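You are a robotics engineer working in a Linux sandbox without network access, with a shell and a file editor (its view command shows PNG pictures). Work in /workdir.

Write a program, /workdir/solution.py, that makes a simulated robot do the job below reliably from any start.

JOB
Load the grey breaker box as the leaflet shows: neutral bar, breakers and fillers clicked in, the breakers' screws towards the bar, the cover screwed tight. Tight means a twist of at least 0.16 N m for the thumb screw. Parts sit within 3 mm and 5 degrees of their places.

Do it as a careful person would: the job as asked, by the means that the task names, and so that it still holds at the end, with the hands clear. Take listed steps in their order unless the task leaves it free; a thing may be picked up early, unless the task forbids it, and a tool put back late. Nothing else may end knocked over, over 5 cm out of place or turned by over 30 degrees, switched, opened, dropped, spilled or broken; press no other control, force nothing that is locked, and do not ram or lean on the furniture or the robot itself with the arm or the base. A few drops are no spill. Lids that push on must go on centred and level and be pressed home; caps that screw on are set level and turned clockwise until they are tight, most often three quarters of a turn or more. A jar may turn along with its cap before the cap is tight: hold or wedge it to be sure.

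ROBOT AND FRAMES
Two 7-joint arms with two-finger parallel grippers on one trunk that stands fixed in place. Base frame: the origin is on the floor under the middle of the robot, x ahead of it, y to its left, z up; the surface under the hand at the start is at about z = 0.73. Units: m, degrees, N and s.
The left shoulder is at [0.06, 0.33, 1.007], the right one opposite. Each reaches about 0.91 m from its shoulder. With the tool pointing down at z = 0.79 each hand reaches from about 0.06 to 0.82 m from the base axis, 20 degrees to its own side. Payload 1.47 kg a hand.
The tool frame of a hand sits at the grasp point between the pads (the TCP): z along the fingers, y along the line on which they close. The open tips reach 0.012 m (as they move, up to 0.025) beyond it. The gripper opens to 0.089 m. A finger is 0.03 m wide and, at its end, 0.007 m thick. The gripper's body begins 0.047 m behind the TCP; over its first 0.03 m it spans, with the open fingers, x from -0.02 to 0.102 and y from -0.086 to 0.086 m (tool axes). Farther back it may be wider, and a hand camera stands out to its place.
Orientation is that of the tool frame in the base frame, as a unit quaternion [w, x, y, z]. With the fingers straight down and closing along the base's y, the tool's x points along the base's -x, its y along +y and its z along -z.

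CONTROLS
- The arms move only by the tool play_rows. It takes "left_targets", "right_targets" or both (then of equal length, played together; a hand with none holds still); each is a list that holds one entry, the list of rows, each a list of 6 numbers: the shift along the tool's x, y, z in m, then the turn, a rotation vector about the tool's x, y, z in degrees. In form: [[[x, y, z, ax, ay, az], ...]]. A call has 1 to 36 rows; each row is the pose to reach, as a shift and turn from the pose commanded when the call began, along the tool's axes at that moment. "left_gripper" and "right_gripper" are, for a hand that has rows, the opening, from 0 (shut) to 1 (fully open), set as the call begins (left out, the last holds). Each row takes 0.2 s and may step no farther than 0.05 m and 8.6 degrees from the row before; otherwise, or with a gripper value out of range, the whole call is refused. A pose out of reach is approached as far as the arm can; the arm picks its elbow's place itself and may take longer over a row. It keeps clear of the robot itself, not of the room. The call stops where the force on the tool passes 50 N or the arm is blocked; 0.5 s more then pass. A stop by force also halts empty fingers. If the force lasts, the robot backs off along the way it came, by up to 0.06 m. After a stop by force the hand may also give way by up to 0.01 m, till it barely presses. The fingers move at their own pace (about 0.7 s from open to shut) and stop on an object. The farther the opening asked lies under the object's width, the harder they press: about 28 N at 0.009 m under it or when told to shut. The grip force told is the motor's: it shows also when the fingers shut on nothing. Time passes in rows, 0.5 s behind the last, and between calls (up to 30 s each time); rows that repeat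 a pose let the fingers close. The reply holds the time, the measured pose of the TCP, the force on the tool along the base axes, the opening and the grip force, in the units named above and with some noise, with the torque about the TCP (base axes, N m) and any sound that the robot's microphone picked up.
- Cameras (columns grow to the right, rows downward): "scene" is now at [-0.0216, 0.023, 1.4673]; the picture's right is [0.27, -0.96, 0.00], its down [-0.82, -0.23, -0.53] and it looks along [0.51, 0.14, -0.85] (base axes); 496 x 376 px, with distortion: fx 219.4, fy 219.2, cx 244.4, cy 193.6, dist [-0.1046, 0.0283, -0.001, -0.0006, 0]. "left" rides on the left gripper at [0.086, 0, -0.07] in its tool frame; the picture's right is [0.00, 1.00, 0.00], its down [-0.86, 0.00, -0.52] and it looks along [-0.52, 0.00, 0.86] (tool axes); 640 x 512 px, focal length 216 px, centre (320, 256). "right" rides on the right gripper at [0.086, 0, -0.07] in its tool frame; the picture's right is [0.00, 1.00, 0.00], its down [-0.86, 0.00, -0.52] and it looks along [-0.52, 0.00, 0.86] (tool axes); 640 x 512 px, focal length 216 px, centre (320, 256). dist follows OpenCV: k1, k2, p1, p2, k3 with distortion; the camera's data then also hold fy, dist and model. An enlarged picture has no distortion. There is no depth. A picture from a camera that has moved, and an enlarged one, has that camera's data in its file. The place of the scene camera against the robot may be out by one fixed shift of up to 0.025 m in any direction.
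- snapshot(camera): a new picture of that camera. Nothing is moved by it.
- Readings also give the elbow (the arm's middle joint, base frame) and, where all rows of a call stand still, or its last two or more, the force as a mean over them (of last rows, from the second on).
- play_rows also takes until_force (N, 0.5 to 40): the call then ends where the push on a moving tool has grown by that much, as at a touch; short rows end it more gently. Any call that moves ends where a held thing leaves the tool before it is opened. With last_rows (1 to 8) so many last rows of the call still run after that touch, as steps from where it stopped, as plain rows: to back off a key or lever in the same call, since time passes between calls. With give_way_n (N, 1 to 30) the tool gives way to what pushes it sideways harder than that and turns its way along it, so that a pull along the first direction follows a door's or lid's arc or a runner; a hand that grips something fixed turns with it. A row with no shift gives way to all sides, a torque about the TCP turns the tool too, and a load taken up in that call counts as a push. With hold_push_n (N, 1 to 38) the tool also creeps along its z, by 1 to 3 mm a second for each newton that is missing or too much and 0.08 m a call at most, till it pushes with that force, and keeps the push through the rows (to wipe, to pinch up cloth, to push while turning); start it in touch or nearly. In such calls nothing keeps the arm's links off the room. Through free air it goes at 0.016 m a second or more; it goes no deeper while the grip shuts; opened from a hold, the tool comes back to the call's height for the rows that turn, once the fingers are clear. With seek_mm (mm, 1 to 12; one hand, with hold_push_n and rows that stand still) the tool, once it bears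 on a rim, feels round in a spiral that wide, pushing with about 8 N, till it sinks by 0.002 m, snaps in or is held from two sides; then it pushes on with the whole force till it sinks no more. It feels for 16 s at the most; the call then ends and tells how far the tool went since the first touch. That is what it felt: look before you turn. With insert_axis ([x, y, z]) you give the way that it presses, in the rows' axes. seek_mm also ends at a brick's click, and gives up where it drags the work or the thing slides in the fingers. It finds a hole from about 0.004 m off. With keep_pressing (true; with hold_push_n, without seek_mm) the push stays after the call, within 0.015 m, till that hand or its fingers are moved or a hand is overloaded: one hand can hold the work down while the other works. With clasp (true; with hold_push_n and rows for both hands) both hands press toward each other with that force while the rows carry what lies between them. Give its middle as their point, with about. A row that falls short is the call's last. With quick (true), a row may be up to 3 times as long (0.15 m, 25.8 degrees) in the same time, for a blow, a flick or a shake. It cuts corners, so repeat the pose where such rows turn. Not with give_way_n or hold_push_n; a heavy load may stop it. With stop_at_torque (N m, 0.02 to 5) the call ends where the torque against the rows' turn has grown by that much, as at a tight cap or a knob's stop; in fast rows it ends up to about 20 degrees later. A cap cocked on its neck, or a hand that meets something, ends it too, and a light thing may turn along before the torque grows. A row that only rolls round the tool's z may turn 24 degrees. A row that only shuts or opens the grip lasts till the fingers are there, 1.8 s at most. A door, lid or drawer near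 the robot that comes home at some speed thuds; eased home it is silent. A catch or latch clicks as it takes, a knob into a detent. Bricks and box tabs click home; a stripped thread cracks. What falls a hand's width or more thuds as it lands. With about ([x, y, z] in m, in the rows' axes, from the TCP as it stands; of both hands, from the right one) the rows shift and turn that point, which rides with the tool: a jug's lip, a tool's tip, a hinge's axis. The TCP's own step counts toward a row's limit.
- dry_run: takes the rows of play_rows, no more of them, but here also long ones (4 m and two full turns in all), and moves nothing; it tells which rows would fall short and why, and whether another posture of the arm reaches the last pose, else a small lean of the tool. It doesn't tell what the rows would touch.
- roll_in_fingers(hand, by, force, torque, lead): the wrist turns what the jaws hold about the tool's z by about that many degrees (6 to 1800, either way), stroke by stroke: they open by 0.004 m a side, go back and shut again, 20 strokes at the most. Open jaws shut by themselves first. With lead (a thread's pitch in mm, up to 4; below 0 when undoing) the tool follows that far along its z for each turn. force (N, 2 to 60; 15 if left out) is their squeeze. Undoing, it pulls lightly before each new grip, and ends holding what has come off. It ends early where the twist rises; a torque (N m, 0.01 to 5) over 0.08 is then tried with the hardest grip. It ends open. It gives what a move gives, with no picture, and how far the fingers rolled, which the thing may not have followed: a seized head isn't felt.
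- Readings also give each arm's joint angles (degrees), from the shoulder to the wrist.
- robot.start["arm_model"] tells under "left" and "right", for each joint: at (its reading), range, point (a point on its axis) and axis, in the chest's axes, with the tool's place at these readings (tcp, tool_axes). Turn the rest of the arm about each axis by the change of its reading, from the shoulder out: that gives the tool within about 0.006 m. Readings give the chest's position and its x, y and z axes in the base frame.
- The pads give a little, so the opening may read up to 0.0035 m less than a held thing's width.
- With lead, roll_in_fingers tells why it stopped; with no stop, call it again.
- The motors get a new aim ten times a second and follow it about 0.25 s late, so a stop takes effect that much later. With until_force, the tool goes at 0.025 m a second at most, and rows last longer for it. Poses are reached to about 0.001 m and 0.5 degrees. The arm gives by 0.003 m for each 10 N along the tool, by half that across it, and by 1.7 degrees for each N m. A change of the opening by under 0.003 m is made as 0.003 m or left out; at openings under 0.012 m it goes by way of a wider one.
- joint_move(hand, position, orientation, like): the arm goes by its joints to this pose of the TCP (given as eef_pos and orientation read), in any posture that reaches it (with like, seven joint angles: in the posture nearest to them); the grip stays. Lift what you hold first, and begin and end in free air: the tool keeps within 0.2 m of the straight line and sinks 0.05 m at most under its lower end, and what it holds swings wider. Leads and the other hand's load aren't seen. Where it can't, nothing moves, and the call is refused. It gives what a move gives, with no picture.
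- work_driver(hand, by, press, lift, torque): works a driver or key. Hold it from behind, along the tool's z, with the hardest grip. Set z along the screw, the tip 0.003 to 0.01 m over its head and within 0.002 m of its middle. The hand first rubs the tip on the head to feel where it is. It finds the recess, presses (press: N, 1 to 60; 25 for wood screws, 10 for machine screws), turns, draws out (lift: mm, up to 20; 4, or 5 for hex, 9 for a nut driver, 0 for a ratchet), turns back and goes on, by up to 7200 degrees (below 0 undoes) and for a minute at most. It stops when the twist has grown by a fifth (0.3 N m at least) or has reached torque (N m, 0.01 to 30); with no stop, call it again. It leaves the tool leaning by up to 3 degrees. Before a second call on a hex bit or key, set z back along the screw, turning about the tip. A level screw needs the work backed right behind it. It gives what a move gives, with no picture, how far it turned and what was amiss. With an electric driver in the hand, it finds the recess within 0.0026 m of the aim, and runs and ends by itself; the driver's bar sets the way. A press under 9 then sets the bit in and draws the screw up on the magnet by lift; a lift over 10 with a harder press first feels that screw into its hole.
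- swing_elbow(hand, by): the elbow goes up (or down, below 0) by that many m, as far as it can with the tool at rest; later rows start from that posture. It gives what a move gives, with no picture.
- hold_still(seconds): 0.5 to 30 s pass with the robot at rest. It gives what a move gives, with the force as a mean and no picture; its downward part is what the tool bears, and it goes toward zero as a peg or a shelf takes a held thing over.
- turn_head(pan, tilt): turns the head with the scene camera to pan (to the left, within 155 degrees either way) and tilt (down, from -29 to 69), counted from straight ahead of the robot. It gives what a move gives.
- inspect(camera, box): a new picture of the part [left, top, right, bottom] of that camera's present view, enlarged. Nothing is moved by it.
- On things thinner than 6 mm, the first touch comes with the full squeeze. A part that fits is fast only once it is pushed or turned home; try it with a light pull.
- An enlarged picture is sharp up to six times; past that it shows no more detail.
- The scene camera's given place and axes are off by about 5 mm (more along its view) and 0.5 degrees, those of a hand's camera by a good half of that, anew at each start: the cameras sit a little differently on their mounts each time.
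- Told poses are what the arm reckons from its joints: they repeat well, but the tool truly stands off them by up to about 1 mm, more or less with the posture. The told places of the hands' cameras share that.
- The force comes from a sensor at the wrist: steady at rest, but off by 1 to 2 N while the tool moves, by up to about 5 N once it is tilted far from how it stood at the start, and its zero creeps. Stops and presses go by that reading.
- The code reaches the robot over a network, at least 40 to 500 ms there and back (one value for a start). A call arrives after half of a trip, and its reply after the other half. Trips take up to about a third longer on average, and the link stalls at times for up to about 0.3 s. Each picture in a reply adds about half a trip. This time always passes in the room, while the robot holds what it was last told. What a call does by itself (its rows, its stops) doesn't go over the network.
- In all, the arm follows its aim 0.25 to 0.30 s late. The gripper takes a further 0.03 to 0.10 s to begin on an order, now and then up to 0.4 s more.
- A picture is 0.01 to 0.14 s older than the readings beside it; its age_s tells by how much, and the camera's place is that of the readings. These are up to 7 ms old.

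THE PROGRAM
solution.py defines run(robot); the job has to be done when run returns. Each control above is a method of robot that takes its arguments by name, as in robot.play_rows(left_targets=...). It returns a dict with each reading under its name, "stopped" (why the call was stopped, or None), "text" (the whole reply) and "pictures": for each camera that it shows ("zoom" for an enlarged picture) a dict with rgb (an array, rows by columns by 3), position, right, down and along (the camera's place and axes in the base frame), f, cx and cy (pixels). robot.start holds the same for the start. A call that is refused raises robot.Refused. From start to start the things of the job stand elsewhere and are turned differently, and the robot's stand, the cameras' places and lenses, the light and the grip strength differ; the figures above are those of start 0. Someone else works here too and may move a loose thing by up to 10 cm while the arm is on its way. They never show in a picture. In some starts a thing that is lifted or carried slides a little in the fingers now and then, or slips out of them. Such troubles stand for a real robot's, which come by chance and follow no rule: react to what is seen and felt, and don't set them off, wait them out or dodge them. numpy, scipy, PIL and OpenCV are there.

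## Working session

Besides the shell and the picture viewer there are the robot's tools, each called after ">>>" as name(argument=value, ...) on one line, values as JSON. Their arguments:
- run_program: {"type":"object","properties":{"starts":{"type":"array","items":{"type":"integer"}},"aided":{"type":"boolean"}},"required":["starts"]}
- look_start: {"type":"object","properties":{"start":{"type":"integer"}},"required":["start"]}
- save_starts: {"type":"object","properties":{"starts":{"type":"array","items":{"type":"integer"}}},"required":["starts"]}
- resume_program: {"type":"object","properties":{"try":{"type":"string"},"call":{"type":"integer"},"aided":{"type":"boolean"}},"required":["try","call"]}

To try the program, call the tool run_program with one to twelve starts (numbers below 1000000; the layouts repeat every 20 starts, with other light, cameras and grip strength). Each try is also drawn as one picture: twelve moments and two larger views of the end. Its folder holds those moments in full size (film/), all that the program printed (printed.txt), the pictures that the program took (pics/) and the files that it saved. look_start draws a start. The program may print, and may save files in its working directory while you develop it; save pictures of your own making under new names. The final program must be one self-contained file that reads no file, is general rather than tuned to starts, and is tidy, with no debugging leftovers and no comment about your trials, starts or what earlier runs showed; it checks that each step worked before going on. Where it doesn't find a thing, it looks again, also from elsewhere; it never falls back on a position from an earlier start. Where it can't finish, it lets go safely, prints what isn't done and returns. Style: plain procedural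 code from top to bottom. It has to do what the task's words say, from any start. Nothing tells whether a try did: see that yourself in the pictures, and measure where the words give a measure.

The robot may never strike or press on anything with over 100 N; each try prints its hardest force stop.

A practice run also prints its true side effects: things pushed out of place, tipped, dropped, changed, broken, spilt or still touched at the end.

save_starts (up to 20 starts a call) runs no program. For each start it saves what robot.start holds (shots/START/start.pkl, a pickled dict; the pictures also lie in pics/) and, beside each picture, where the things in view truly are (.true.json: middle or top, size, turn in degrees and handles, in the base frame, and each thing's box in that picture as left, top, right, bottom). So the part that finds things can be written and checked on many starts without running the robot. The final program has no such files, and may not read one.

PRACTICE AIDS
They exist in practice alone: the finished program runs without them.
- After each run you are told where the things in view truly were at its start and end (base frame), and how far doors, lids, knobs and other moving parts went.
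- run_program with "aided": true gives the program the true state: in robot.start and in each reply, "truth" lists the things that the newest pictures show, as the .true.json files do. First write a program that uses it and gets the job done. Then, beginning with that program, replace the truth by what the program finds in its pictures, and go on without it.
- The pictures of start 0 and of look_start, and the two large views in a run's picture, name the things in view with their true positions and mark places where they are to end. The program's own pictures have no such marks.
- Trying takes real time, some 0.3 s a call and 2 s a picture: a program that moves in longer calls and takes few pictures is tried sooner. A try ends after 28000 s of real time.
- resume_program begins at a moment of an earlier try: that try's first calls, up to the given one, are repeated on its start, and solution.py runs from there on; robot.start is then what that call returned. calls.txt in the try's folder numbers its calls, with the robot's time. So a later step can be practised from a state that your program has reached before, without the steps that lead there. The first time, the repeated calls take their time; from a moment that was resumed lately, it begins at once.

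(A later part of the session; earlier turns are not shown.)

>>> run_program(starts=[0,1,2,3,4,5,6,7,8,9], aided=true)

```text
start 0: the program ran to its end; ended at 55 s after 43 calls; force stops 0; side effects: none; picture: runs/008_start0/film.png
truly, at the start (base frame, m): breaker housing middle [0.5, -0.026, 0.773], turned 82.0 degrees; breaker cover middle [0.506, 0.346, 0.77], turned -91.0 degrees; neutral bar middle [0.315, 0.365, 0.747], turned -30.0 degrees; double breaker middle [0.314, 0.451, 0.767], turned -6.0 degrees; twenty amp breaker middle [0.324, 0.025, 0.778], turned -91.0 degrees; fifteen amp breaker middle [0.327, 0.145, 0.778], turned -91.0 degrees; twenty amp breaker middle [0.285, -0.124, 0.754], turned 114.0 degrees; twenty amp breaker middle [0.362, 0.219, 0.754], turned -174.0 degrees; fifteen amp breaker middle [0.257, 0.071, 0.754], turned -177.0 degrees; fifteen amp breaker middle [0.325, 0.085, 0.778], turned -91.0 degrees; filler plate middle [0.32, -0.175, 0.755], turned -91.0 degrees; filler plate middle [0.293, -0.279, 0.755], turned 170.0 degrees; thumb screw middle [0.472, -0.243, 0.761], turned -91.0 degrees; thumb screw middle [0.524, -0.244, 0.761], turned -91.0 degrees; thumb screw middle [0.471, -0.295, 0.761], turned -91.0 degrees; thumb screw middle [0.523, -0.296, 0.761], turned -91.0 degrees
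truly, at the end (base frame, m): breaker housing middle [0.5, -0.026, 0.773], turned 82.0 degrees; breaker cover middle [0.506, 0.346, 0.77], turned -91.0 degrees; neutral bar middle [0.315, 0.365, 0.747], turned -30.0 degrees; double breaker middle [0.314, 0.451, 0.767], turned -6.0 degrees; twenty amp breaker middle [0.324, 0.025, 0.778], turned -91.0 degrees; fifteen amp breaker middle [0.327, 0.145, 0.778], turned -91.0 degrees; twenty amp breaker middle [0.285, -0.124, 0.754], turned 114.0 degrees; twenty amp breaker middle [0.362, 0.219, 0.754], turned -174.0 degrees; fifteen amp breaker middle [0.257, 0.071, 0.754], turned -177.0 degrees; fifteen amp breaker middle [0.325, 0.085, 0.778], turned -91.0 degrees; filler plate middle [0.32, -0.175, 0.755], turned -91.0 degrees; filler plate middle [0.293, -0.279, 0.755], turned 170.0 degrees; thumb screw middle [0.472, -0.243, 0.761], turned -91.0 degrees; thumb screw middle [0.524, -0.244, 0.761], turned -91.0 degrees; thumb screw middle [0.471, -0.295, 0.761], turned -91.0 degrees; thumb screw middle [0.523, -0.296, 0.761], turned -91.0 degrees
left 0 None [74.9, 30.7, -47.9, 89.7, 23.7, 70.3, -157.1] [-0.0003 -0.0004  0.0008]
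left 0 None [109.1, 12.7, -66.7, 119.2, -5.3, 40.0, -131.8] [ 0.0001  0.     -0.0004]
left 90 None [90.2, 31.6, -66.7, 93.8, 29.9, 74.3, -71.6] [-0.0006  0.0005  0.    ]
left 180 None [99.7, 45.4, -80.7, 96.9, 45.6, 78.4, 11.5] [ 0.0005 -0.0003  0.0003]
left 180 None [134.6, 55.0, -94.1, 127.0, 52.9, 48.4, 14.4] [-0.0006 -0.0003  0.0001]
right 0 None [155.4, -44.8, -100.7, 95.8, -45.0, 78.5, -118.0] [ 0.0005  0.0005 -0.0002]
right 0 None [134.5, -30.2, -83.9, 123.0, -57.7, 58.2, -100.9] [ 0.0002 -0.0002  0.0002]
right 90 None [152.4, -27.7, -106.7, 101.4, -27.8, 72.3, -37.1] [-0.0001  0.0002  0.0004]
right 180 None [159.9, -20.4, -117.1, 107.4, -20.0, 64.6, 50.3] [ 0.0006  0.0001 -0.0004]
right 180 None [153.5, 20.1, -109.1, 139.9, 2.1, 28.8, 44.8] [-0.0008 -0.0004 -0.0004]

start 1: the program ran to its end; ended at 58 s after 43 calls; force stops 0; side effects: none; picture: runs/008_start1/film.png
truly, at the start (base frame, m): breaker housing middle [0.556, 0.047, 0.773], turned -93.0 degrees; breaker cover middle [0.574, 0.406, 0.77], turned -93.0 degrees; neutral bar middle [0.395, 0.541, 0.747], turned 116.0 degrees; double breaker middle [0.366, 0.405, 0.767], turned 180.0 degrees; twenty amp breaker middle [0.383, 0.091, 0.778], turned -93.0 degrees; fifteen amp breaker middle [0.389, 0.211, 0.778], turned -93.0 degrees; twenty amp breaker middle [0.312, 0.044, 0.754], turned 179.0 degrees; twenty amp breaker middle [0.417, 0.282, 0.754], turned 40.0 degrees; fifteen amp breaker middle [0.349, -0.237, 0.754], turned -14.0 degrees; fifteen amp breaker middle [0.406, 0.155, 0.754], turned -56.0 degrees; filler plate middle [0.462, -0.146, 0.755], turned 80.0 degrees; filler plate middle [0.408, -0.123, 0.755], turned 173.0 degrees; thumb screw middle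 [0.523, -0.181, 0.761], turned -93.0 degrees; thumb screw middle [0.575, -0.184, 0.761], turned -93.0 degrees; thumb screw middle [0.52, -0.233, 0.761], turned -93.0 degrees; thumb screw middle [0.572, -0.235, 0.761], turned -93.0 degrees
truly, at the end (base frame, m): breaker housing middle [0.556, 0.047, 0.773], turned -93.0 degrees; breaker cover middle [0.574, 0.406, 0.77], turned -93.0 degrees; neutral bar middle [0.395, 0.541, 0.747], turned 116.0 degrees; double breaker middle [0.366, 0.405, 0.767], turned 180.0 degrees; twenty amp breaker middle [0.383, 0.091, 0.778], turned -93.0 degrees; fifteen amp breaker middle [0.389, 0.211, 0.778], turned -93.0 degrees; twenty amp breaker middle [0.312, 0.044, 0.754], turned 179.0 degrees; twenty amp breaker middle [0.417, 0.282, 0.754], turned 40.0 degrees; fifteen amp breaker middle [0.349, -0.237, 0.754], turned -14.0 degrees; fifteen amp breaker middle [0.406, 0.155, 0.754], turned -56.0 degrees; filler plate middle [0.462, -0.146, 0.755], turned 80.0 degrees; filler plate middle [0.408, -0.123, 0.755], turned 173.0 degrees; thumb screw middle [0.523, -0.181, 0.761], turned -93.0 degrees; thumb screw middle [0.575, -0.184, 0.761], turned -93.0 degrees; thumb screw middle [0.52, -0.233, 0.761], turned -93.0 degrees; thumb screw middle [0.572, -0.235, 0.761], turned -93.0 degrees
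left 0 None [164.0, -39.7, -117.7, 86.7, -35.7, 75.5, -130.0] [ 0.0002  0.0001 -0.0001]
left 0 None [145.0, -15.1, -106.5, 118.8, -40.0, 45.2, -118.2] [-0.0004  0.0001 -0.0006]
left 90 None [161.4, -29.8, -120.0, 91.8, -26.4, 73.9, -44.3] [-0.0002  0.0004  0.0005]
left 180 None [162.7, -27.9, -121.7, 98.3, -25.4, 68.2, 47.8] [ 0.0002 -0.0003  0.    ]
left 180 None [149.6, 3.1, -112.3, 133.5, -24.4, 29.9, 57.3] [0.0004 0.0005 0.0002]
right 0 None [56.2, 39.1, -30.8, 70.6, 19.4, 75.6, -153.9] [-0.0029  0.001  -0.0006]
right 0 None [82.5, 20.2, -44.1, 106.5, -0.9, 42.0, -137.2] [0.0006 0.0002 0.0006]
right 90 None [68.8, 38.0, -49.1, 75.2, 28.4, 79.4, -69.4] [ 0.     -0.0003 -0.0006]
right 180 None [81.6, 45.2, -65.2, 81.4, 41.1, 79.0, 15.7] [-0.      0.0001 -0.0004]
right 180 None [119.7, 44.6, -82.1, 117.4, 40.3, 41.7, 20.2] [-0.0004 -0.0012 -0.0001]

start 2: the program ran to its end; ended at 69 s after 43 calls; force stops 0; side effects: none; picture: runs/008_start2/film.png
truly, at the start (base frame, m): breaker housing middle [0.557, 0.02, 0.773], turned -90.0 degrees; breaker cover middle [0.554, 0.38, 0.77], turned -90.0 degrees; neutral bar middle [0.332, 0.484, 0.747], turned 86.0 degrees; double breaker middle [0.403, 0.308, 0.767], turned 99.0 degrees; twenty amp breaker middle [0.382, 0.054, 0.778], turned -90.0 degrees; fifteen amp breaker middle [0.381, 0.174, 0.778], turned -90.0 degrees; twenty amp breaker middle [0.52, -0.332, 0.75], turned -89.0 degrees; twenty amp breaker middle [0.38, 0.234, 0.778], turned -90.0 degrees; fifteen amp breaker middle [0.353, -0.054, 0.754], turned 33.0 degrees; fifteen amp breaker middle [0.381, 0.114, 0.778], turned -90.0 degrees; filler plate middle [0.34, -0.151, 0.755], turned 167.0 degrees; filler plate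 middle [0.412, -0.23, 0.755], turned 30.0 degrees; thumb screw middle [0.538, -0.209, 0.761], turned -90.0 degrees; thumb screw middle [0.59, -0.208, 0.761], turned -90.0 degrees; thumb screw middle [0.538, -0.261, 0.761], turned -90.0 degrees; thumb screw middle [0.59, -0.26, 0.761], turned -90.0 degrees
truly, at the end (base frame, m): breaker housing middle [0.557, 0.02, 0.773], turned -90.0 degrees; breaker cover middle [0.554, 0.38, 0.77], turned -90.0 degrees; neutral bar middle [0.332, 0.484, 0.747], turned 86.0 degrees; double breaker middle [0.403, 0.308, 0.767], turned 99.0 degrees; twenty amp breaker middle [0.382, 0.054, 0.778], turned -90.0 degrees; fifteen amp breaker middle [0.381, 0.174, 0.778], turned -90.0 degrees; twenty amp breaker middle [0.52, -0.332, 0.75], turned -89.0 degrees; twenty amp breaker middle [0.38, 0.234, 0.778], turned -90.0 degrees; fifteen amp breaker middle [0.353, -0.054, 0.754], turned 33.0 degrees; fifteen amp breaker middle [0.381, 0.114, 0.778], turned -90.0 degrees; filler plate middle [0.34, -0.151, 0.755], turned 167.0 degrees; filler plate middle [0.412, -0.23, 0.755], turned 30.0 degrees; thumb screw middle [0.538, -0.209, 0.761], turned -90.0 degrees; thumb screw middle [0.59, -0.208, 0.761], turned -90.0 degrees; thumb screw middle [0.538, -0.261, 0.761], turned -90.0 degrees; thumb screw middle [0.59, -0.26, 0.761], turned -90.0 degrees
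left 0 None [170.8, -40.5, -122.2, 82.2, -34.4, 76.3, -129.5] [-0.0003  0.0004 -0.0002]
left 0 None [153.0, -20.1, -109.9, 114.2, -45.0, 49.4, -113.4] [ 0.0001  0.0003 -0.    ]
left 90 None [165.3, -34.7, -118.4, 87.1, -30.8, 76.7, -39.9] [ 0.     -0.0003  0.    ]
left 180 None [165.8, -33.1, -119.5, 93.7, -30.3, 71.2, 52.6] [-0. -0.  0.]
left 180 None [152.5, -6.2, -111.0, 128.2, -38.5, 36.0, 69.6] [-0.0003 -0.0002  0.0003]
right 0 None [67.1, 42.4, -51.1, 75.0, 32.3, 77.5, -163.1] [-0.0006 -0.0003 -0.0013]
right 0 None [102.0, 28.7, -69.6, 110.1, 19.8, 42.5, -153.3] [0.0003 0.0005 0.0006]
right 90 None [78.8, 45.0, -69.6, 79.3, 41.8, 83.6, -79.0] [-0.0005  0.0001  0.0002]
right 180 None [87.1, 55.4, -82.0, 84.7, 54.7, 86.4, 5.9] [ 0.0004 -0.0005 -0.0001]
right 180 None [121.4, 64.0, -93.4, 118.8, 63.4, 55.7, 5.0] [ 0.0002  0.0006 -0.0001]

start 3: the program ran to its end; ended at 59 s after 43 calls; force stops 0; side effects: none; picture: runs/008_start3/film.png
truly, at the start (base frame, m): breaker housing middle [0.488, 0.04, 0.773], turned -91.0 degrees; breaker cover middle [0.491, 0.4, 0.77], turned -91.0 degrees; neutral bar middle [0.277, 0.562, 0.747], turned -73.0 degrees; double breaker middle [0.298, 0.445, 0.767], turned -2.0 degrees; twenty amp breaker middle [0.313, 0.076, 0.778], turned -91.0 degrees; fifteen amp breaker middle [0.314, 0.196, 0.778], turned -91.0 degrees; twenty amp breaker middle [0.235, -0.134, 0.754], turned -75.0 degrees; twenty amp breaker middle [0.315, 0.256, 0.778], turned -91.0 degrees; fifteen amp breaker middle [0.278, -0.257, 0.754], turned -108.0 degrees; fifteen amp breaker middle [0.314, 0.136, 0.778], turned -91.0 degrees; filler plate middle [0.367, -0.246, 0.755], turned -14.0 degrees; filler plate middle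 [0.409, -0.158, 0.755], turned -73.0 degrees; thumb screw middle [0.464, -0.189, 0.761], turned -91.0 degrees; thumb screw middle [0.516, -0.19, 0.761], turned -91.0 degrees; thumb screw middle [0.464, -0.241, 0.761], turned -91.0 degrees; thumb screw middle [0.516, -0.242, 0.761], turned -91.0 degrees
truly, at the end (base frame, m): breaker housing middle [0.488, 0.04, 0.773], turned -91.0 degrees; breaker cover middle [0.491, 0.4, 0.77], turned -91.0 degrees; neutral bar middle [0.277, 0.562, 0.747], turned -73.0 degrees; double breaker middle [0.298, 0.445, 0.767], turned -2.0 degrees; twenty amp breaker middle [0.313, 0.076, 0.778], turned -91.0 degrees; fifteen amp breaker middle [0.314, 0.196, 0.778], turned -91.0 degrees; twenty amp breaker middle [0.235, -0.134, 0.754], turned -75.0 degrees; twenty amp breaker middle [0.315, 0.256, 0.778], turned -91.0 degrees; fifteen amp breaker middle [0.278, -0.257, 0.754], turned -108.0 degrees; fifteen amp breaker middle [0.314, 0.136, 0.778], turned -91.0 degrees; filler plate middle [0.367, -0.246, 0.755], turned -14.0 degrees; filler plate middle [0.409, -0.158, 0.755], turned -73.0 degrees; thumb screw middle [0.464, -0.189, 0.761], turned -91.0 degrees; thumb screw middle [0.516, -0.19, 0.761], turned -91.0 degrees; thumb screw middle [0.464, -0.241, 0.761], turned -91.0 degrees; thumb screw middle [0.516, -0.242, 0.761], turned -91.0 degrees
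left 0 None [76.5, 19.8, -49.7, 103.3, 16.6, 64.5, -158.9] [ 0.0005  0.0005 -0.0006]
left 0 None [93.7, -7.2, -52.2, 129.5, -30.4, 41.8, -118.3] [ 0.     -0.0002  0.001 ]
left 90 None [86.5, 12.9, -58.2, 107.1, 12.0, 66.3, -65.6] [-0.0003 -0.0002 -0.0007]
left 180 None [103.2, 21.0, -75.0, 111.8, 22.5, 64.2, 19.0] [0.0002 0.0003 0.0006]
left 180 None [152.1, 31.1, -107.1, 141.9, 22.3, 31.8, 29.8] [-0.0003 -0.0003  0.0001]
right 0 None [81.4, 33.5, -55.0, 89.9, 28.5, 71.6, -158.2] [ 0.     -0.0009  0.0002]
right 0 None [119.3, 22.1, -77.1, 118.3, 9.0, 41.0, -139.8] [ 0.0008  0.0013 -0.001 ]
right 90 None [95.2, 37.6, -74.0, 92.8, 36.7, 78.1, -73.8] [-0.0003 -0.0008  0.0006]
right 180 None [102.8, 52.0, -86.6, 96.7, 52.6, 82.9, 9.7] [-0.0004  0.0003  0.0001]
right 180 None [134.4, 65.4, -96.6, 124.6, 60.6, 57.0, 11.9] [0.0003 0.0003 0.0001]

start 4: the program ran to its end; ended at 56 s after 43 calls; force stops 0; side effects: none; picture: runs/008_start4/film.png
truly, at the start (base frame, m): breaker housing middle [0.492, -0.005, 0.773], turned -92.0 degrees; breaker cover middle [0.503, 0.355, 0.77], turned -92.0 degrees; neutral bar middle [0.281, 0.478, 0.747], turned -127.0 degrees; double breaker middle [0.31, 0.278, 0.767], turned -91.0 degrees; twenty amp breaker middle [0.318, 0.035, 0.778], turned -92.0 degrees; fifteen amp breaker middle [0.321, 0.155, 0.778], turned -92.0 degrees; twenty amp breaker middle [0.346, -0.32, 0.754], turned -150.0 degrees; twenty amp breaker middle [0.323, 0.215, 0.778], turned -92.0 degrees; fifteen amp breaker middle [0.316, -0.025, 0.778], turned -92.0 degrees; fifteen amp breaker middle [0.35, 0.098, 0.754], turned 77.0 degrees; filler plate middle [0.291, -0.173, 0.755], turned 113.0 degrees; filler plate middle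 [0.31, -0.225, 0.755], turned -92.0 degrees; thumb screw middle [0.464, -0.233, 0.761], turned -92.0 degrees; thumb screw middle [0.515, -0.235, 0.761], turned -92.0 degrees; thumb screw middle [0.462, -0.285, 0.761], turned -92.0 degrees; thumb screw middle [0.514, -0.287, 0.761], turned -92.0 degrees
truly, at the end (base frame, m): breaker housing middle [0.492, -0.005, 0.773], turned -92.0 degrees; breaker cover middle [0.503, 0.355, 0.77], turned -92.0 degrees; neutral bar middle [0.281, 0.478, 0.747], turned -127.0 degrees; double breaker middle [0.31, 0.278, 0.767], turned -91.0 degrees; twenty amp breaker middle [0.318, 0.035, 0.778], turned -92.0 degrees; fifteen amp breaker middle [0.321, 0.155, 0.778], turned -92.0 degrees; twenty amp breaker middle [0.346, -0.32, 0.754], turned -150.0 degrees; twenty amp breaker middle [0.323, 0.215, 0.778], turned -92.0 degrees; fifteen amp breaker middle [0.316, -0.025, 0.778], turned -92.0 degrees; fifteen amp breaker middle [0.35, 0.098, 0.754], turned 77.0 degrees; filler plate middle [0.291, -0.173, 0.755], turned 113.0 degrees; filler plate middle [0.31, -0.225, 0.755], turned -92.0 degrees; thumb screw middle [0.464, -0.233, 0.761], turned -92.0 degrees; thumb screw middle [0.515, -0.235, 0.761], turned -92.0 degrees; thumb screw middle [0.462, -0.285, 0.761], turned -92.0 degrees; thumb screw middle [0.514, -0.287, 0.761], turned -92.0 degrees
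left 0 None [76.0, 26.5, -48.2, 95.2, 20.9, 68.0, -157.2] [-0.0001  0.0001  0.0005]
left 0 None [104.7, 3.6, -61.3, 123.4, -18.6, 40.4, -123.3] [ 0.0006  0.0003 -0.0011]
left 90 None [91.3, 24.9, -65.2, 99.3, 24.1, 71.0, -69.8] [-0.0007 -0.      0.0005]
left 180 None [102.8, 40.4, -81.1, 102.4, 41.3, 74.9, 11.7] [ 0.0002 -0.0005  0.0006]
left 180 None [138.9, 49.6, -96.1, 131.9, 47.8, 44.1, 15.9] [-0.0001  0.0003  0.0001]
right 0 None [84.3, 30.3, -60.4, 96.7, 28.0, 69.8, -162.8] [-0.0007 -0.0009  0.0003]
right 0 None [130.2, 20.5, -90.8, 125.3, 9.2, 38.4, -144.3] [-0.0002  0.0011 -0.0006]
right 90 None [98.5, 35.9, -80.1, 99.3, 36.5, 76.6, -79.1] [-0.0001 -0.0004 -0.0003]
right 180 None [104.4, 52.7, -91.3, 102.8, 53.3, 83.1, 3.3] [0.0004 0.0003 0.0005]
right 180 None [136.1, 67.5, -100.3, 131.4, 64.4, 58.0, 5.0] [-0.0005 -0.0002 -0.0001]

start 5: the program ran to its end; ended at 58 s after 43 calls; force stops 0; side effects: none; picture: runs/008_start5/film.png
truly, at the start (base frame, m): breaker housing middle [0.762, -0.001, 0.773], turned 89.0 degrees; breaker cover middle [0.68, 0.395, 0.77], turned -90.0 degrees; neutral bar middle [0.486, 0.565, 0.747], turned -25.0 degrees; double breaker middle [0.447, 0.405, 0.767], turned 180.0 degrees; twenty amp breaker middle [0.505, 0.07, 0.778], turned -90.0 degrees; fifteen amp breaker middle [0.541, 0.175, 0.754], turned 79.0 degrees; twenty amp breaker middle [0.574, -0.296, 0.753], turned -90.0 degrees; twenty amp breaker middle [0.5, 0.244, 0.754], turned 68.0 degrees; fifteen amp breaker middle [0.445, -0.214, 0.754], turned 4.0 degrees; fifteen amp breaker middle [0.639, 0.07, 0.754], turned 161.0 degrees; filler plate middle [0.469, -0.106, 0.755], turned -146.0 degrees; filler plate middle [0.541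, -0.202, 0.755], turned -30.0 degrees; thumb screw middle [0.659, -0.194, 0.761], turned -90.0 degrees; thumb screw middle [0.711, -0.194, 0.761], turned -90.0 degrees; thumb screw middle [0.659, -0.246, 0.761], turned -90.0 degrees; thumb screw middle [0.711, -0.246, 0.761], turned -90.0 degrees
truly, at the end (base frame, m): breaker housing middle [0.762, -0.001, 0.773], turned 89.0 degrees; breaker cover middle [0.68, 0.395, 0.77], turned -90.0 degrees; neutral bar middle [0.486, 0.565, 0.747], turned -25.0 degrees; double breaker middle [0.447, 0.405, 0.767], turned 180.0 degrees; twenty amp breaker middle [0.505, 0.07, 0.778], turned -90.0 degrees; fifteen amp breaker middle [0.541, 0.175, 0.754], turned 79.0 degrees; twenty amp breaker middle [0.574, -0.296, 0.753], turned -90.0 degrees; twenty amp breaker middle [0.5, 0.244, 0.754], turned 68.0 degrees; fifteen amp breaker middle [0.445, -0.214, 0.754], turned 4.0 degrees; fifteen amp breaker middle [0.639, 0.07, 0.754], turned 161.0 degrees; filler plate middle [0.469, -0.106, 0.755], turned -146.0 degrees; filler plate middle [0.541, -0.202, 0.755], turned -30.0 degrees; thumb screw middle [0.659, -0.194, 0.761], turned -90.0 degrees; thumb screw middle [0.711, -0.194, 0.761], turned -90.0 degrees; thumb screw middle [0.659, -0.246, 0.761], turned -90.0 degrees; thumb screw middle [0.711, -0.246, 0.761], turned -90.0 degrees
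left 0 None [174.6, -50.0, -116.7, 71.3, -43.6, 83.1, -126.9] [-0.0005  0.0008  0.0008]
left 0 None [164.5, -37.5, -114.7, 96.3, -57.8, 60.1, -112.2] [ 0.0007 -0.0006 -0.0008]
left 90 None [175.1, -46.0, -119.8, 69.6, -38.7, 84.9, -40.3] [0.0005 0.0002 0.    ]
left 180 None [175.4, -49.5, -118.2, 71.1, -42.3, 82.6, 52.9] [-0.0002 -0.0005 -0.0006]
left 180 None [165.7, -36.0, -119.3, 101.2, -61.9, 53.1, 72.3] [0.     0.0003 0.0006]
right 0 None [-1.6, 45.0, 53.5, 72.3, -35.6, 79.4, -130.3] [-0.0008 -0.0003 -0.0015]
right 0 None [-8.9, 30.1, 53.3, 97.5, -47.3, 53.8, -117.7] [0.0004 0.0007 0.0001]
right 90 None [3.9, 37.1, 40.7, 72.2, -23.9, 78.7, -46.7] [-0.0006  0.0004  0.0004]
right 180 None [13.8, 36.3, 25.8, 73.3, -15.3, 73.9, 39.6] [ 0.0006 -0.0008 -0.0003]
right 180 None [17.7, 21.9, 18.9, 104.2, -34.8, 38.6, 58.7] [-0.0003 -0.0003 -0.0001]

start 6: the program ran to its end; ended at 56 s after 43 calls; force stops 0; side effects: none; picture: runs/008_start6/film.png
truly, at the start (base frame, m): breaker housing middle [0.592, -0.044, 0.773], turned -85.0 degrees; breaker cover middle [0.548, 0.351, 0.77], turned -90.0 degrees; neutral bar middle [0.375, 0.365, 0.747], turned -4.0 degrees; double breaker middle [0.317, 0.305, 0.767], turned -89.0 degrees; twenty amp breaker middle [0.371, 0.027, 0.778], turned -90.0 degrees; fifteen amp breaker middle [0.372, 0.147, 0.778], turned -90.0 degrees; twenty amp breaker middle [0.31, -0.143, 0.754], turned -20.0 degrees; twenty amp breaker middle [0.372, 0.207, 0.778], turned -90.0 degrees; fifteen amp breaker middle [0.371, -0.033, 0.778], turned -90.0 degrees; fifteen amp breaker middle [0.437, 0.098, 0.754], turned -120.0 degrees; filler plate middle [0.394, -0.295, 0.755], turned 6.0 degrees; filler plate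 middle [0.333, -0.293, 0.755], turned 168.0 degrees; thumb screw middle [0.524, -0.238, 0.761], turned -90.0 degrees; thumb screw middle [0.576, -0.238, 0.761], turned -90.0 degrees; thumb screw middle [0.524, -0.29, 0.761], turned -90.0 degrees; thumb screw middle [0.576, -0.29, 0.761], turned -90.0 degrees
truly, at the end (base frame, m): breaker housing middle [0.592, -0.044, 0.773], turned -85.0 degrees; breaker cover middle [0.548, 0.351, 0.77], turned -90.0 degrees; neutral bar middle [0.375, 0.365, 0.747], turned -4.0 degrees; double breaker middle [0.317, 0.305, 0.767], turned -89.0 degrees; twenty amp breaker middle [0.371, 0.027, 0.778], turned -90.0 degrees; fifteen amp breaker middle [0.372, 0.147, 0.778], turned -90.0 degrees; twenty amp breaker middle [0.31, -0.143, 0.754], turned -20.0 degrees; twenty amp breaker middle [0.372, 0.207, 0.778], turned -90.0 degrees; fifteen amp breaker middle [0.371, -0.033, 0.778], turned -90.0 degrees; fifteen amp breaker middle [0.437, 0.098, 0.754], turned -120.0 degrees; filler plate middle [0.394, -0.295, 0.755], turned 6.0 degrees; filler plate middle [0.333, -0.293, 0.755], turned 168.0 degrees; thumb screw middle [0.524, -0.238, 0.761], turned -90.0 degrees; thumb screw middle [0.576, -0.238, 0.761], turned -90.0 degrees; thumb screw middle [0.524, -0.29, 0.761], turned -90.0 degrees; thumb screw middle [0.576, -0.29, 0.761], turned -90.0 degrees
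left 0 None [31.7, 40.5, 5.0, 63.3, -3.4, 76.5, -143.7] [ 0.      0.0006 -0.0007]
left 0 None [40.0, 20.0, 0.4, 99.3, -20.1, 45.6, -127.3] [ 0.0003  0.0003 -0.0006]
left 90 None [40.1, 36.5, -9.5, 65.2, 5.7, 78.6, -58.5] [-0.0004 -0.0006  0.0004]
left 180 None [52.5, 36.1, -24.3, 73.2, 14.9, 73.7, 28.2] [ 0.0007 -0.0002 -0.0001]
left 180 None [77.3, 16.9, -35.7, 114.4, -14.0, 34.3, 54.7] [-0.0003  0.0002 -0.0001]
right 0 None [166.3, -45.9, -115.6, 79.5, -41.3, 79.8, -129.6] [-0.0018  0.0004 -0.0019]
right 0 None [150.0, -26.4, -108.7, 110.5, -50.2, 51.9, -115.3] [0.     0.0002 0.0003]
right 90 None [167.0, -37.2, -122.4, 81.2, -31.3, 78.5, -44.9] [ 0.0001 -0.0002  0.0004]
right 180 None [165.9, -35.8, -122.1, 88.9, -31.3, 72.8, 48.5] [-0.0004 -0.0005 -0.0004]
right 180 None [153.6, -10.5, -116.0, 125.2, -42.8, 36.8, 67.7] [0.0006 0.0007 0.0003]

start 7: the program ran to its end; ended at 64 s after 43 calls; force stops 0; side effects: none; picture: runs/008_start7/film.png
truly, at the start (base frame, m): breaker housing middle [0.552, 0.03, 0.773], turned -93.0 degrees; breaker cover middle [0.57, 0.389, 0.77], turned -93.0 degrees; neutral bar middle [0.373, 0.54, 0.747], turned -159.0 degrees; double breaker middle [0.379, 0.439, 0.767], turned -71.0 degrees; twenty amp breaker middle [0.379, 0.073, 0.778], turned -93.0 degrees; fifteen amp breaker middle [0.406, 0.188, 0.754], turned -13.0 degrees; twenty amp breaker middle [0.401, -0.3, 0.752], turned -93.0 degrees; twenty amp breaker middle [0.388, 0.253, 0.778], turned -93.0 degrees; fifteen amp breaker middle [0.333, -0.018, 0.754], turned 79.0 degrees; fifteen amp breaker middle [0.382, 0.133, 0.778], turned -93.0 degrees; filler plate middle [0.375, -0.111, 0.755], turned -163.0 degrees; filler plate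 middle [0.416, -0.186, 0.755], turned 165.0 degrees; thumb screw middle [0.519, -0.198, 0.761], turned -93.0 degrees; thumb screw middle [0.571, -0.201, 0.761], turned -93.0 degrees; thumb screw middle [0.516, -0.25, 0.761], turned -93.0 degrees; thumb screw middle [0.568, -0.253, 0.761], turned -93.0 degrees
truly, at the end (base frame, m): breaker housing middle [0.552, 0.03, 0.773], turned -93.0 degrees; breaker cover middle [0.57, 0.389, 0.77], turned -93.0 degrees; neutral bar middle [0.373, 0.54, 0.747], turned -159.0 degrees; double breaker middle [0.379, 0.439, 0.767], turned -71.0 degrees; twenty amp breaker middle [0.379, 0.073, 0.778], turned -93.0 degrees; fifteen amp breaker middle [0.406, 0.188, 0.754], turned -13.0 degrees; twenty amp breaker middle [0.401, -0.3, 0.752], turned -93.0 degrees; twenty amp breaker middle [0.388, 0.253, 0.778], turned -93.0 degrees; fifteen amp breaker middle [0.333, -0.018, 0.754], turned 79.0 degrees; fifteen amp breaker middle [0.382, 0.133, 0.778], turned -93.0 degrees; filler plate middle [0.375, -0.111, 0.755], turned -163.0 degrees; filler plate middle [0.416, -0.186, 0.755], turned 165.0 degrees; thumb screw middle [0.519, -0.198, 0.761], turned -93.0 degrees; thumb screw middle [0.571, -0.201, 0.761], turned -93.0 degrees; thumb screw middle [0.516, -0.25, 0.761], turned -93.0 degrees; thumb screw middle [0.568, -0.253, 0.761], turned -93.0 degrees
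left 0 None [167.1, -40.4, -118.8, 85.0, -35.7, 76.1, -128.7] [ 0.0002  0.0001 -0.0008]
left 0 None [150.5, -16.1, -109.5, 117.0, -41.1, 46.7, -115.6] [-0.0002 -0.0003  0.0003]
left 90 None [163.0, -32.0, -118.4, 90.3, -28.8, 75.0, -41.8] [ 0.0002  0.0005 -0.0006]
left 180 None [164.6, -30.2, -120.4, 96.2, -27.6, 69.9, 51.2] [-0.0003 -0.0001  0.0005]
left 180 None [150.7, -0.7, -110.8, 131.3, -31.5, 32.3, 64.1] [-0.0002 -0.0001 -0.    ]
right 0 None [65.3, 41.0, -46.5, 74.4, 29.1, 76.8, -160.4] [-0.0002  0.     -0.0002]
right 0 None [99.3, 25.4, -64.2, 109.9, 12.8, 41.6, -147.4] [0.0004 0.0005 0.0007]
right 90 None [78.1, 42.9, -65.6, 79.0, 38.7, 82.2, -76.5] [-0.0004 -0.0003 -0.0003]
right 180 None [87.2, 52.9, -78.7, 84.2, 51.7, 84.6, 8.9] [0.0001 0.0001 0.0003]
right 180 None [122.3, 59.8, -91.2, 118.5, 59.0, 52.3, 8.1] [ 0.      0.0001 -0.0001]

start 8: the program ran to its end; ended at 65 s after 43 calls; force stops 0; side effects: none; picture: runs/008_start8/film.png
truly, at the start (base frame, m): breaker housing middle [0.63, -0.015, 0.773], turned -90.0 degrees; breaker cover middle [0.63, 0.345, 0.77], turned -90.0 degrees; neutral bar middle [0.468, 0.461, 0.747], turned 110.0 degrees; double breaker middle [0.413, 0.353, 0.767], turned -28.0 degrees; twenty amp breaker middle [0.455, 0.02, 0.778], turned -90.0 degrees; fifteen amp breaker middle [0.455, 0.14, 0.778], turned -90.0 degrees; twenty amp breaker middle [0.413, -0.165, 0.754], turned 140.0 degrees; twenty amp breaker middle [0.455, 0.2, 0.778], turned -90.0 degrees; fifteen amp breaker middle [0.455, -0.04, 0.778], turned -90.0 degrees; fifteen amp breaker middle [0.484, 0.081, 0.754], turned 78.0 degrees; filler plate middle [0.504, -0.167, 0.755], turned -150.0 degrees; filler plate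 middle [0.491, -0.304, 0.755], turned 40.0 degrees; thumb screw middle [0.609, -0.244, 0.761], turned -90.0 degrees; thumb screw middle [0.661, -0.244, 0.761], turned -90.0 degrees; thumb screw middle [0.609, -0.296, 0.761], turned -90.0 degrees; thumb screw middle [0.661, -0.296, 0.761], turned -90.0 degrees
truly, at the end (base frame, m): breaker housing middle [0.63, -0.015, 0.773], turned -90.0 degrees; breaker cover middle [0.63, 0.345, 0.77], turned -90.0 degrees; neutral bar middle [0.468, 0.461, 0.747], turned 110.0 degrees; double breaker middle [0.413, 0.353, 0.767], turned -28.0 degrees; twenty amp breaker middle [0.455, 0.02, 0.778], turned -90.0 degrees; fifteen amp breaker middle [0.455, 0.14, 0.778], turned -90.0 degrees; twenty amp breaker middle [0.413, -0.165, 0.754], turned 140.0 degrees; twenty amp breaker middle [0.455, 0.2, 0.778], turned -90.0 degrees; fifteen amp breaker middle [0.455, -0.04, 0.778], turned -90.0 degrees; fifteen amp breaker middle [0.484, 0.081, 0.754], turned 78.0 degrees; filler plate middle [0.504, -0.167, 0.755], turned -150.0 degrees; filler plate middle [0.491, -0.304, 0.755], turned 40.0 degrees; thumb screw middle [0.609, -0.244, 0.761], turned -90.0 degrees; thumb screw middle [0.661, -0.244, 0.761], turned -90.0 degrees; thumb screw middle [0.609, -0.296, 0.761], turned -90.0 degrees; thumb screw middle [0.661, -0.296, 0.761], turned -90.0 degrees
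left 0 None [175.1, -56.3, -108.7, 67.6, -52.0, 88.0, -123.7] [0.     0.0014 0.0005]
left 0 None [164.3, -45.9, -106.8, 92.4, -66.1, 68.0, -109.2] [ 0.0007 -0.002   0.0002]
left 90 None [175.3, -50.1, -114.0, 67.4, -44.6, 87.5, -37.4] [-0.0006  0.0004 -0.0005]
left 180 None [175.6, -55.7, -109.7, 67.5, -51.2, 87.4, 56.5] [ 0.0004 -0.0004  0.0006]
left 180 None [158.7, -39.8, -105.7, 107.7, -69.3, 59.7, 80.8] [-0.0003  0.0004 -0.0005]
right 0 None [-4.7, 43.6, 54.4, 75.1, -34.7, 78.6, -131.6] [-0.0013 -0.0012 -0.0007]
right 0 None [-11.3, 28.1, 53.9, 100.3, -47.1, 52.1, -117.6] [-0.0007  0.0009 -0.0002]
right 90 None [1.1, 36.1, 41.7, 74.3, -23.4, 78.1, -47.9] [ 0.0007 -0.0004 -0.0005]
right 180 None [13.2, 34.3, 24.4, 76.0, -13.9, 72.8, 38.0] [-0.0002 -0.0001  0.0005]
right 180 None [15.1, 13.4, 21.9, 115.9, -34.8, 35.5, 61.5] [-0.0003 -0.0004 -0.0005]

start 9: the program ran to its end; ended at 57 s after 43 calls; force stops 0; side effects: none; picture: runs/008_start9/film.png
truly, at the start (base frame, m): breaker housing middle [0.541, 0.091, 0.773], turned -91.0 degrees; breaker cover middle [0.547, 0.45, 0.77], turned -91.0 degrees; neutral bar middle [0.334, 0.532, 0.747], turned -1.0 degrees; double breaker middle [0.363, 0.418, 0.767], turned 68.0 degrees; twenty amp breaker middle [0.366, 0.128, 0.778], turned -91.0 degrees; fifteen amp breaker middle [0.368, 0.248, 0.778], turned -91.0 degrees; twenty amp breaker middle [0.299, -0.04, 0.754], turned -53.0 degrees; twenty amp breaker middle [0.392, 0.319, 0.754], turned 156.0 degrees; fifteen amp breaker middle [0.374, 0.049, 0.754], turned -12.0 degrees; fifteen amp breaker middle [0.403, 0.198, 0.754], turned -110.0 degrees; filler plate middle [0.402, -0.055, 0.755], turned 175.0 degrees; filler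 plate middle [0.464, -0.147, 0.755], turned 86.0 degrees; thumb screw middle [0.516, -0.138, 0.761], turned -91.0 degrees; thumb screw middle [0.568, -0.139, 0.761], turned -91.0 degrees; thumb screw middle [0.515, -0.19, 0.761], turned -91.0 degrees; thumb screw middle [0.567, -0.191, 0.761], turned -91.0 degrees
truly, at the end (base frame, m): breaker housing middle [0.541, 0.091, 0.773], turned -91.0 degrees; breaker cover middle [0.547, 0.45, 0.77], turned -91.0 degrees; neutral bar middle [0.334, 0.532, 0.747], turned -1.0 degrees; double breaker middle [0.363, 0.418, 0.767], turned 68.0 degrees; twenty amp breaker middle [0.366, 0.128, 0.778], turned -91.0 degrees; fifteen amp breaker middle [0.368, 0.248, 0.778], turned -91.0 degrees; twenty amp breaker middle [0.299, -0.04, 0.754], turned -53.0 degrees; twenty amp breaker middle [0.392, 0.319, 0.754], turned 156.0 degrees; fifteen amp breaker middle [0.374, 0.049, 0.754], turned -12.0 degrees; fifteen amp breaker middle [0.403, 0.198, 0.754], turned -110.0 degrees; filler plate middle [0.402, -0.055, 0.755], turned 175.0 degrees; filler plate middle [0.464, -0.147, 0.755], turned 86.0 degrees; thumb screw middle [0.516, -0.138, 0.761], turned -91.0 degrees; thumb screw middle [0.568, -0.139, 0.761], turned -91.0 degrees; thumb screw middle [0.515, -0.19, 0.761], turned -91.0 degrees; thumb screw middle [0.567, -0.191, 0.761], turned -91.0 degrees
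left 0 None [154.2, -32.4, -115.8, 96.9, -30.8, 70.5, -134.4] [-0.0003 -0.0003 -0.0008]
left 0 None [110.8, -9.8, -77.9, 127.3, -33.2, 40.4, -125.8] [-0.0001 -0.0001  0.0003]
left 90 None [84.6, 27.3, -71.5, 100.7, 27.3, 71.9, -83.6] [-0.0001  0.0002 -0.0001]
left 180 None [95.0, 43.0, -86.2, 105.4, 44.5, 76.1, -3.0] [-0.0003  0.0006  0.0004]
left 180 None [130.8, 53.0, -100.6, 137.5, 59.1, 44.8, -5.3] [ 0.0007 -0.0007 -0.    ]
right 0 None [62.2, 45.8, -39.3, 62.8, 27.4, 80.2, -152.8] [-0.0008  0.     -0.0004]
right 0 None [92.9, 29.5, -54.3, 100.4, 11.3, 45.6, -141.3] [ 0.002  -0.0004 -0.0002]
right 90 None [73.9, 44.7, -56.7, 69.2, 36.5, 83.7, -67.6] [-0.0002 -0.0001  0.0005]
right 180 None [83.7, 52.7, -70.7, 74.3, 48.7, 85.0, 17.9] [-0.0005 -0.0004  0.    ]
right 180 None [120.0, 56.6, -85.0, 110.2, 50.8, 50.8, 19.5] [-0.0001 -0.0001 -0.0004]
```

```bash
cd /workdir; ls runs
```

```text
002_start5
003_start0
004_start0
005_start0
006_start15
007_start15
008_start0
008_start1
008_start2
008_start3
008_start4
008_start5
008_start6
008_start7
008_start8
008_start9
```

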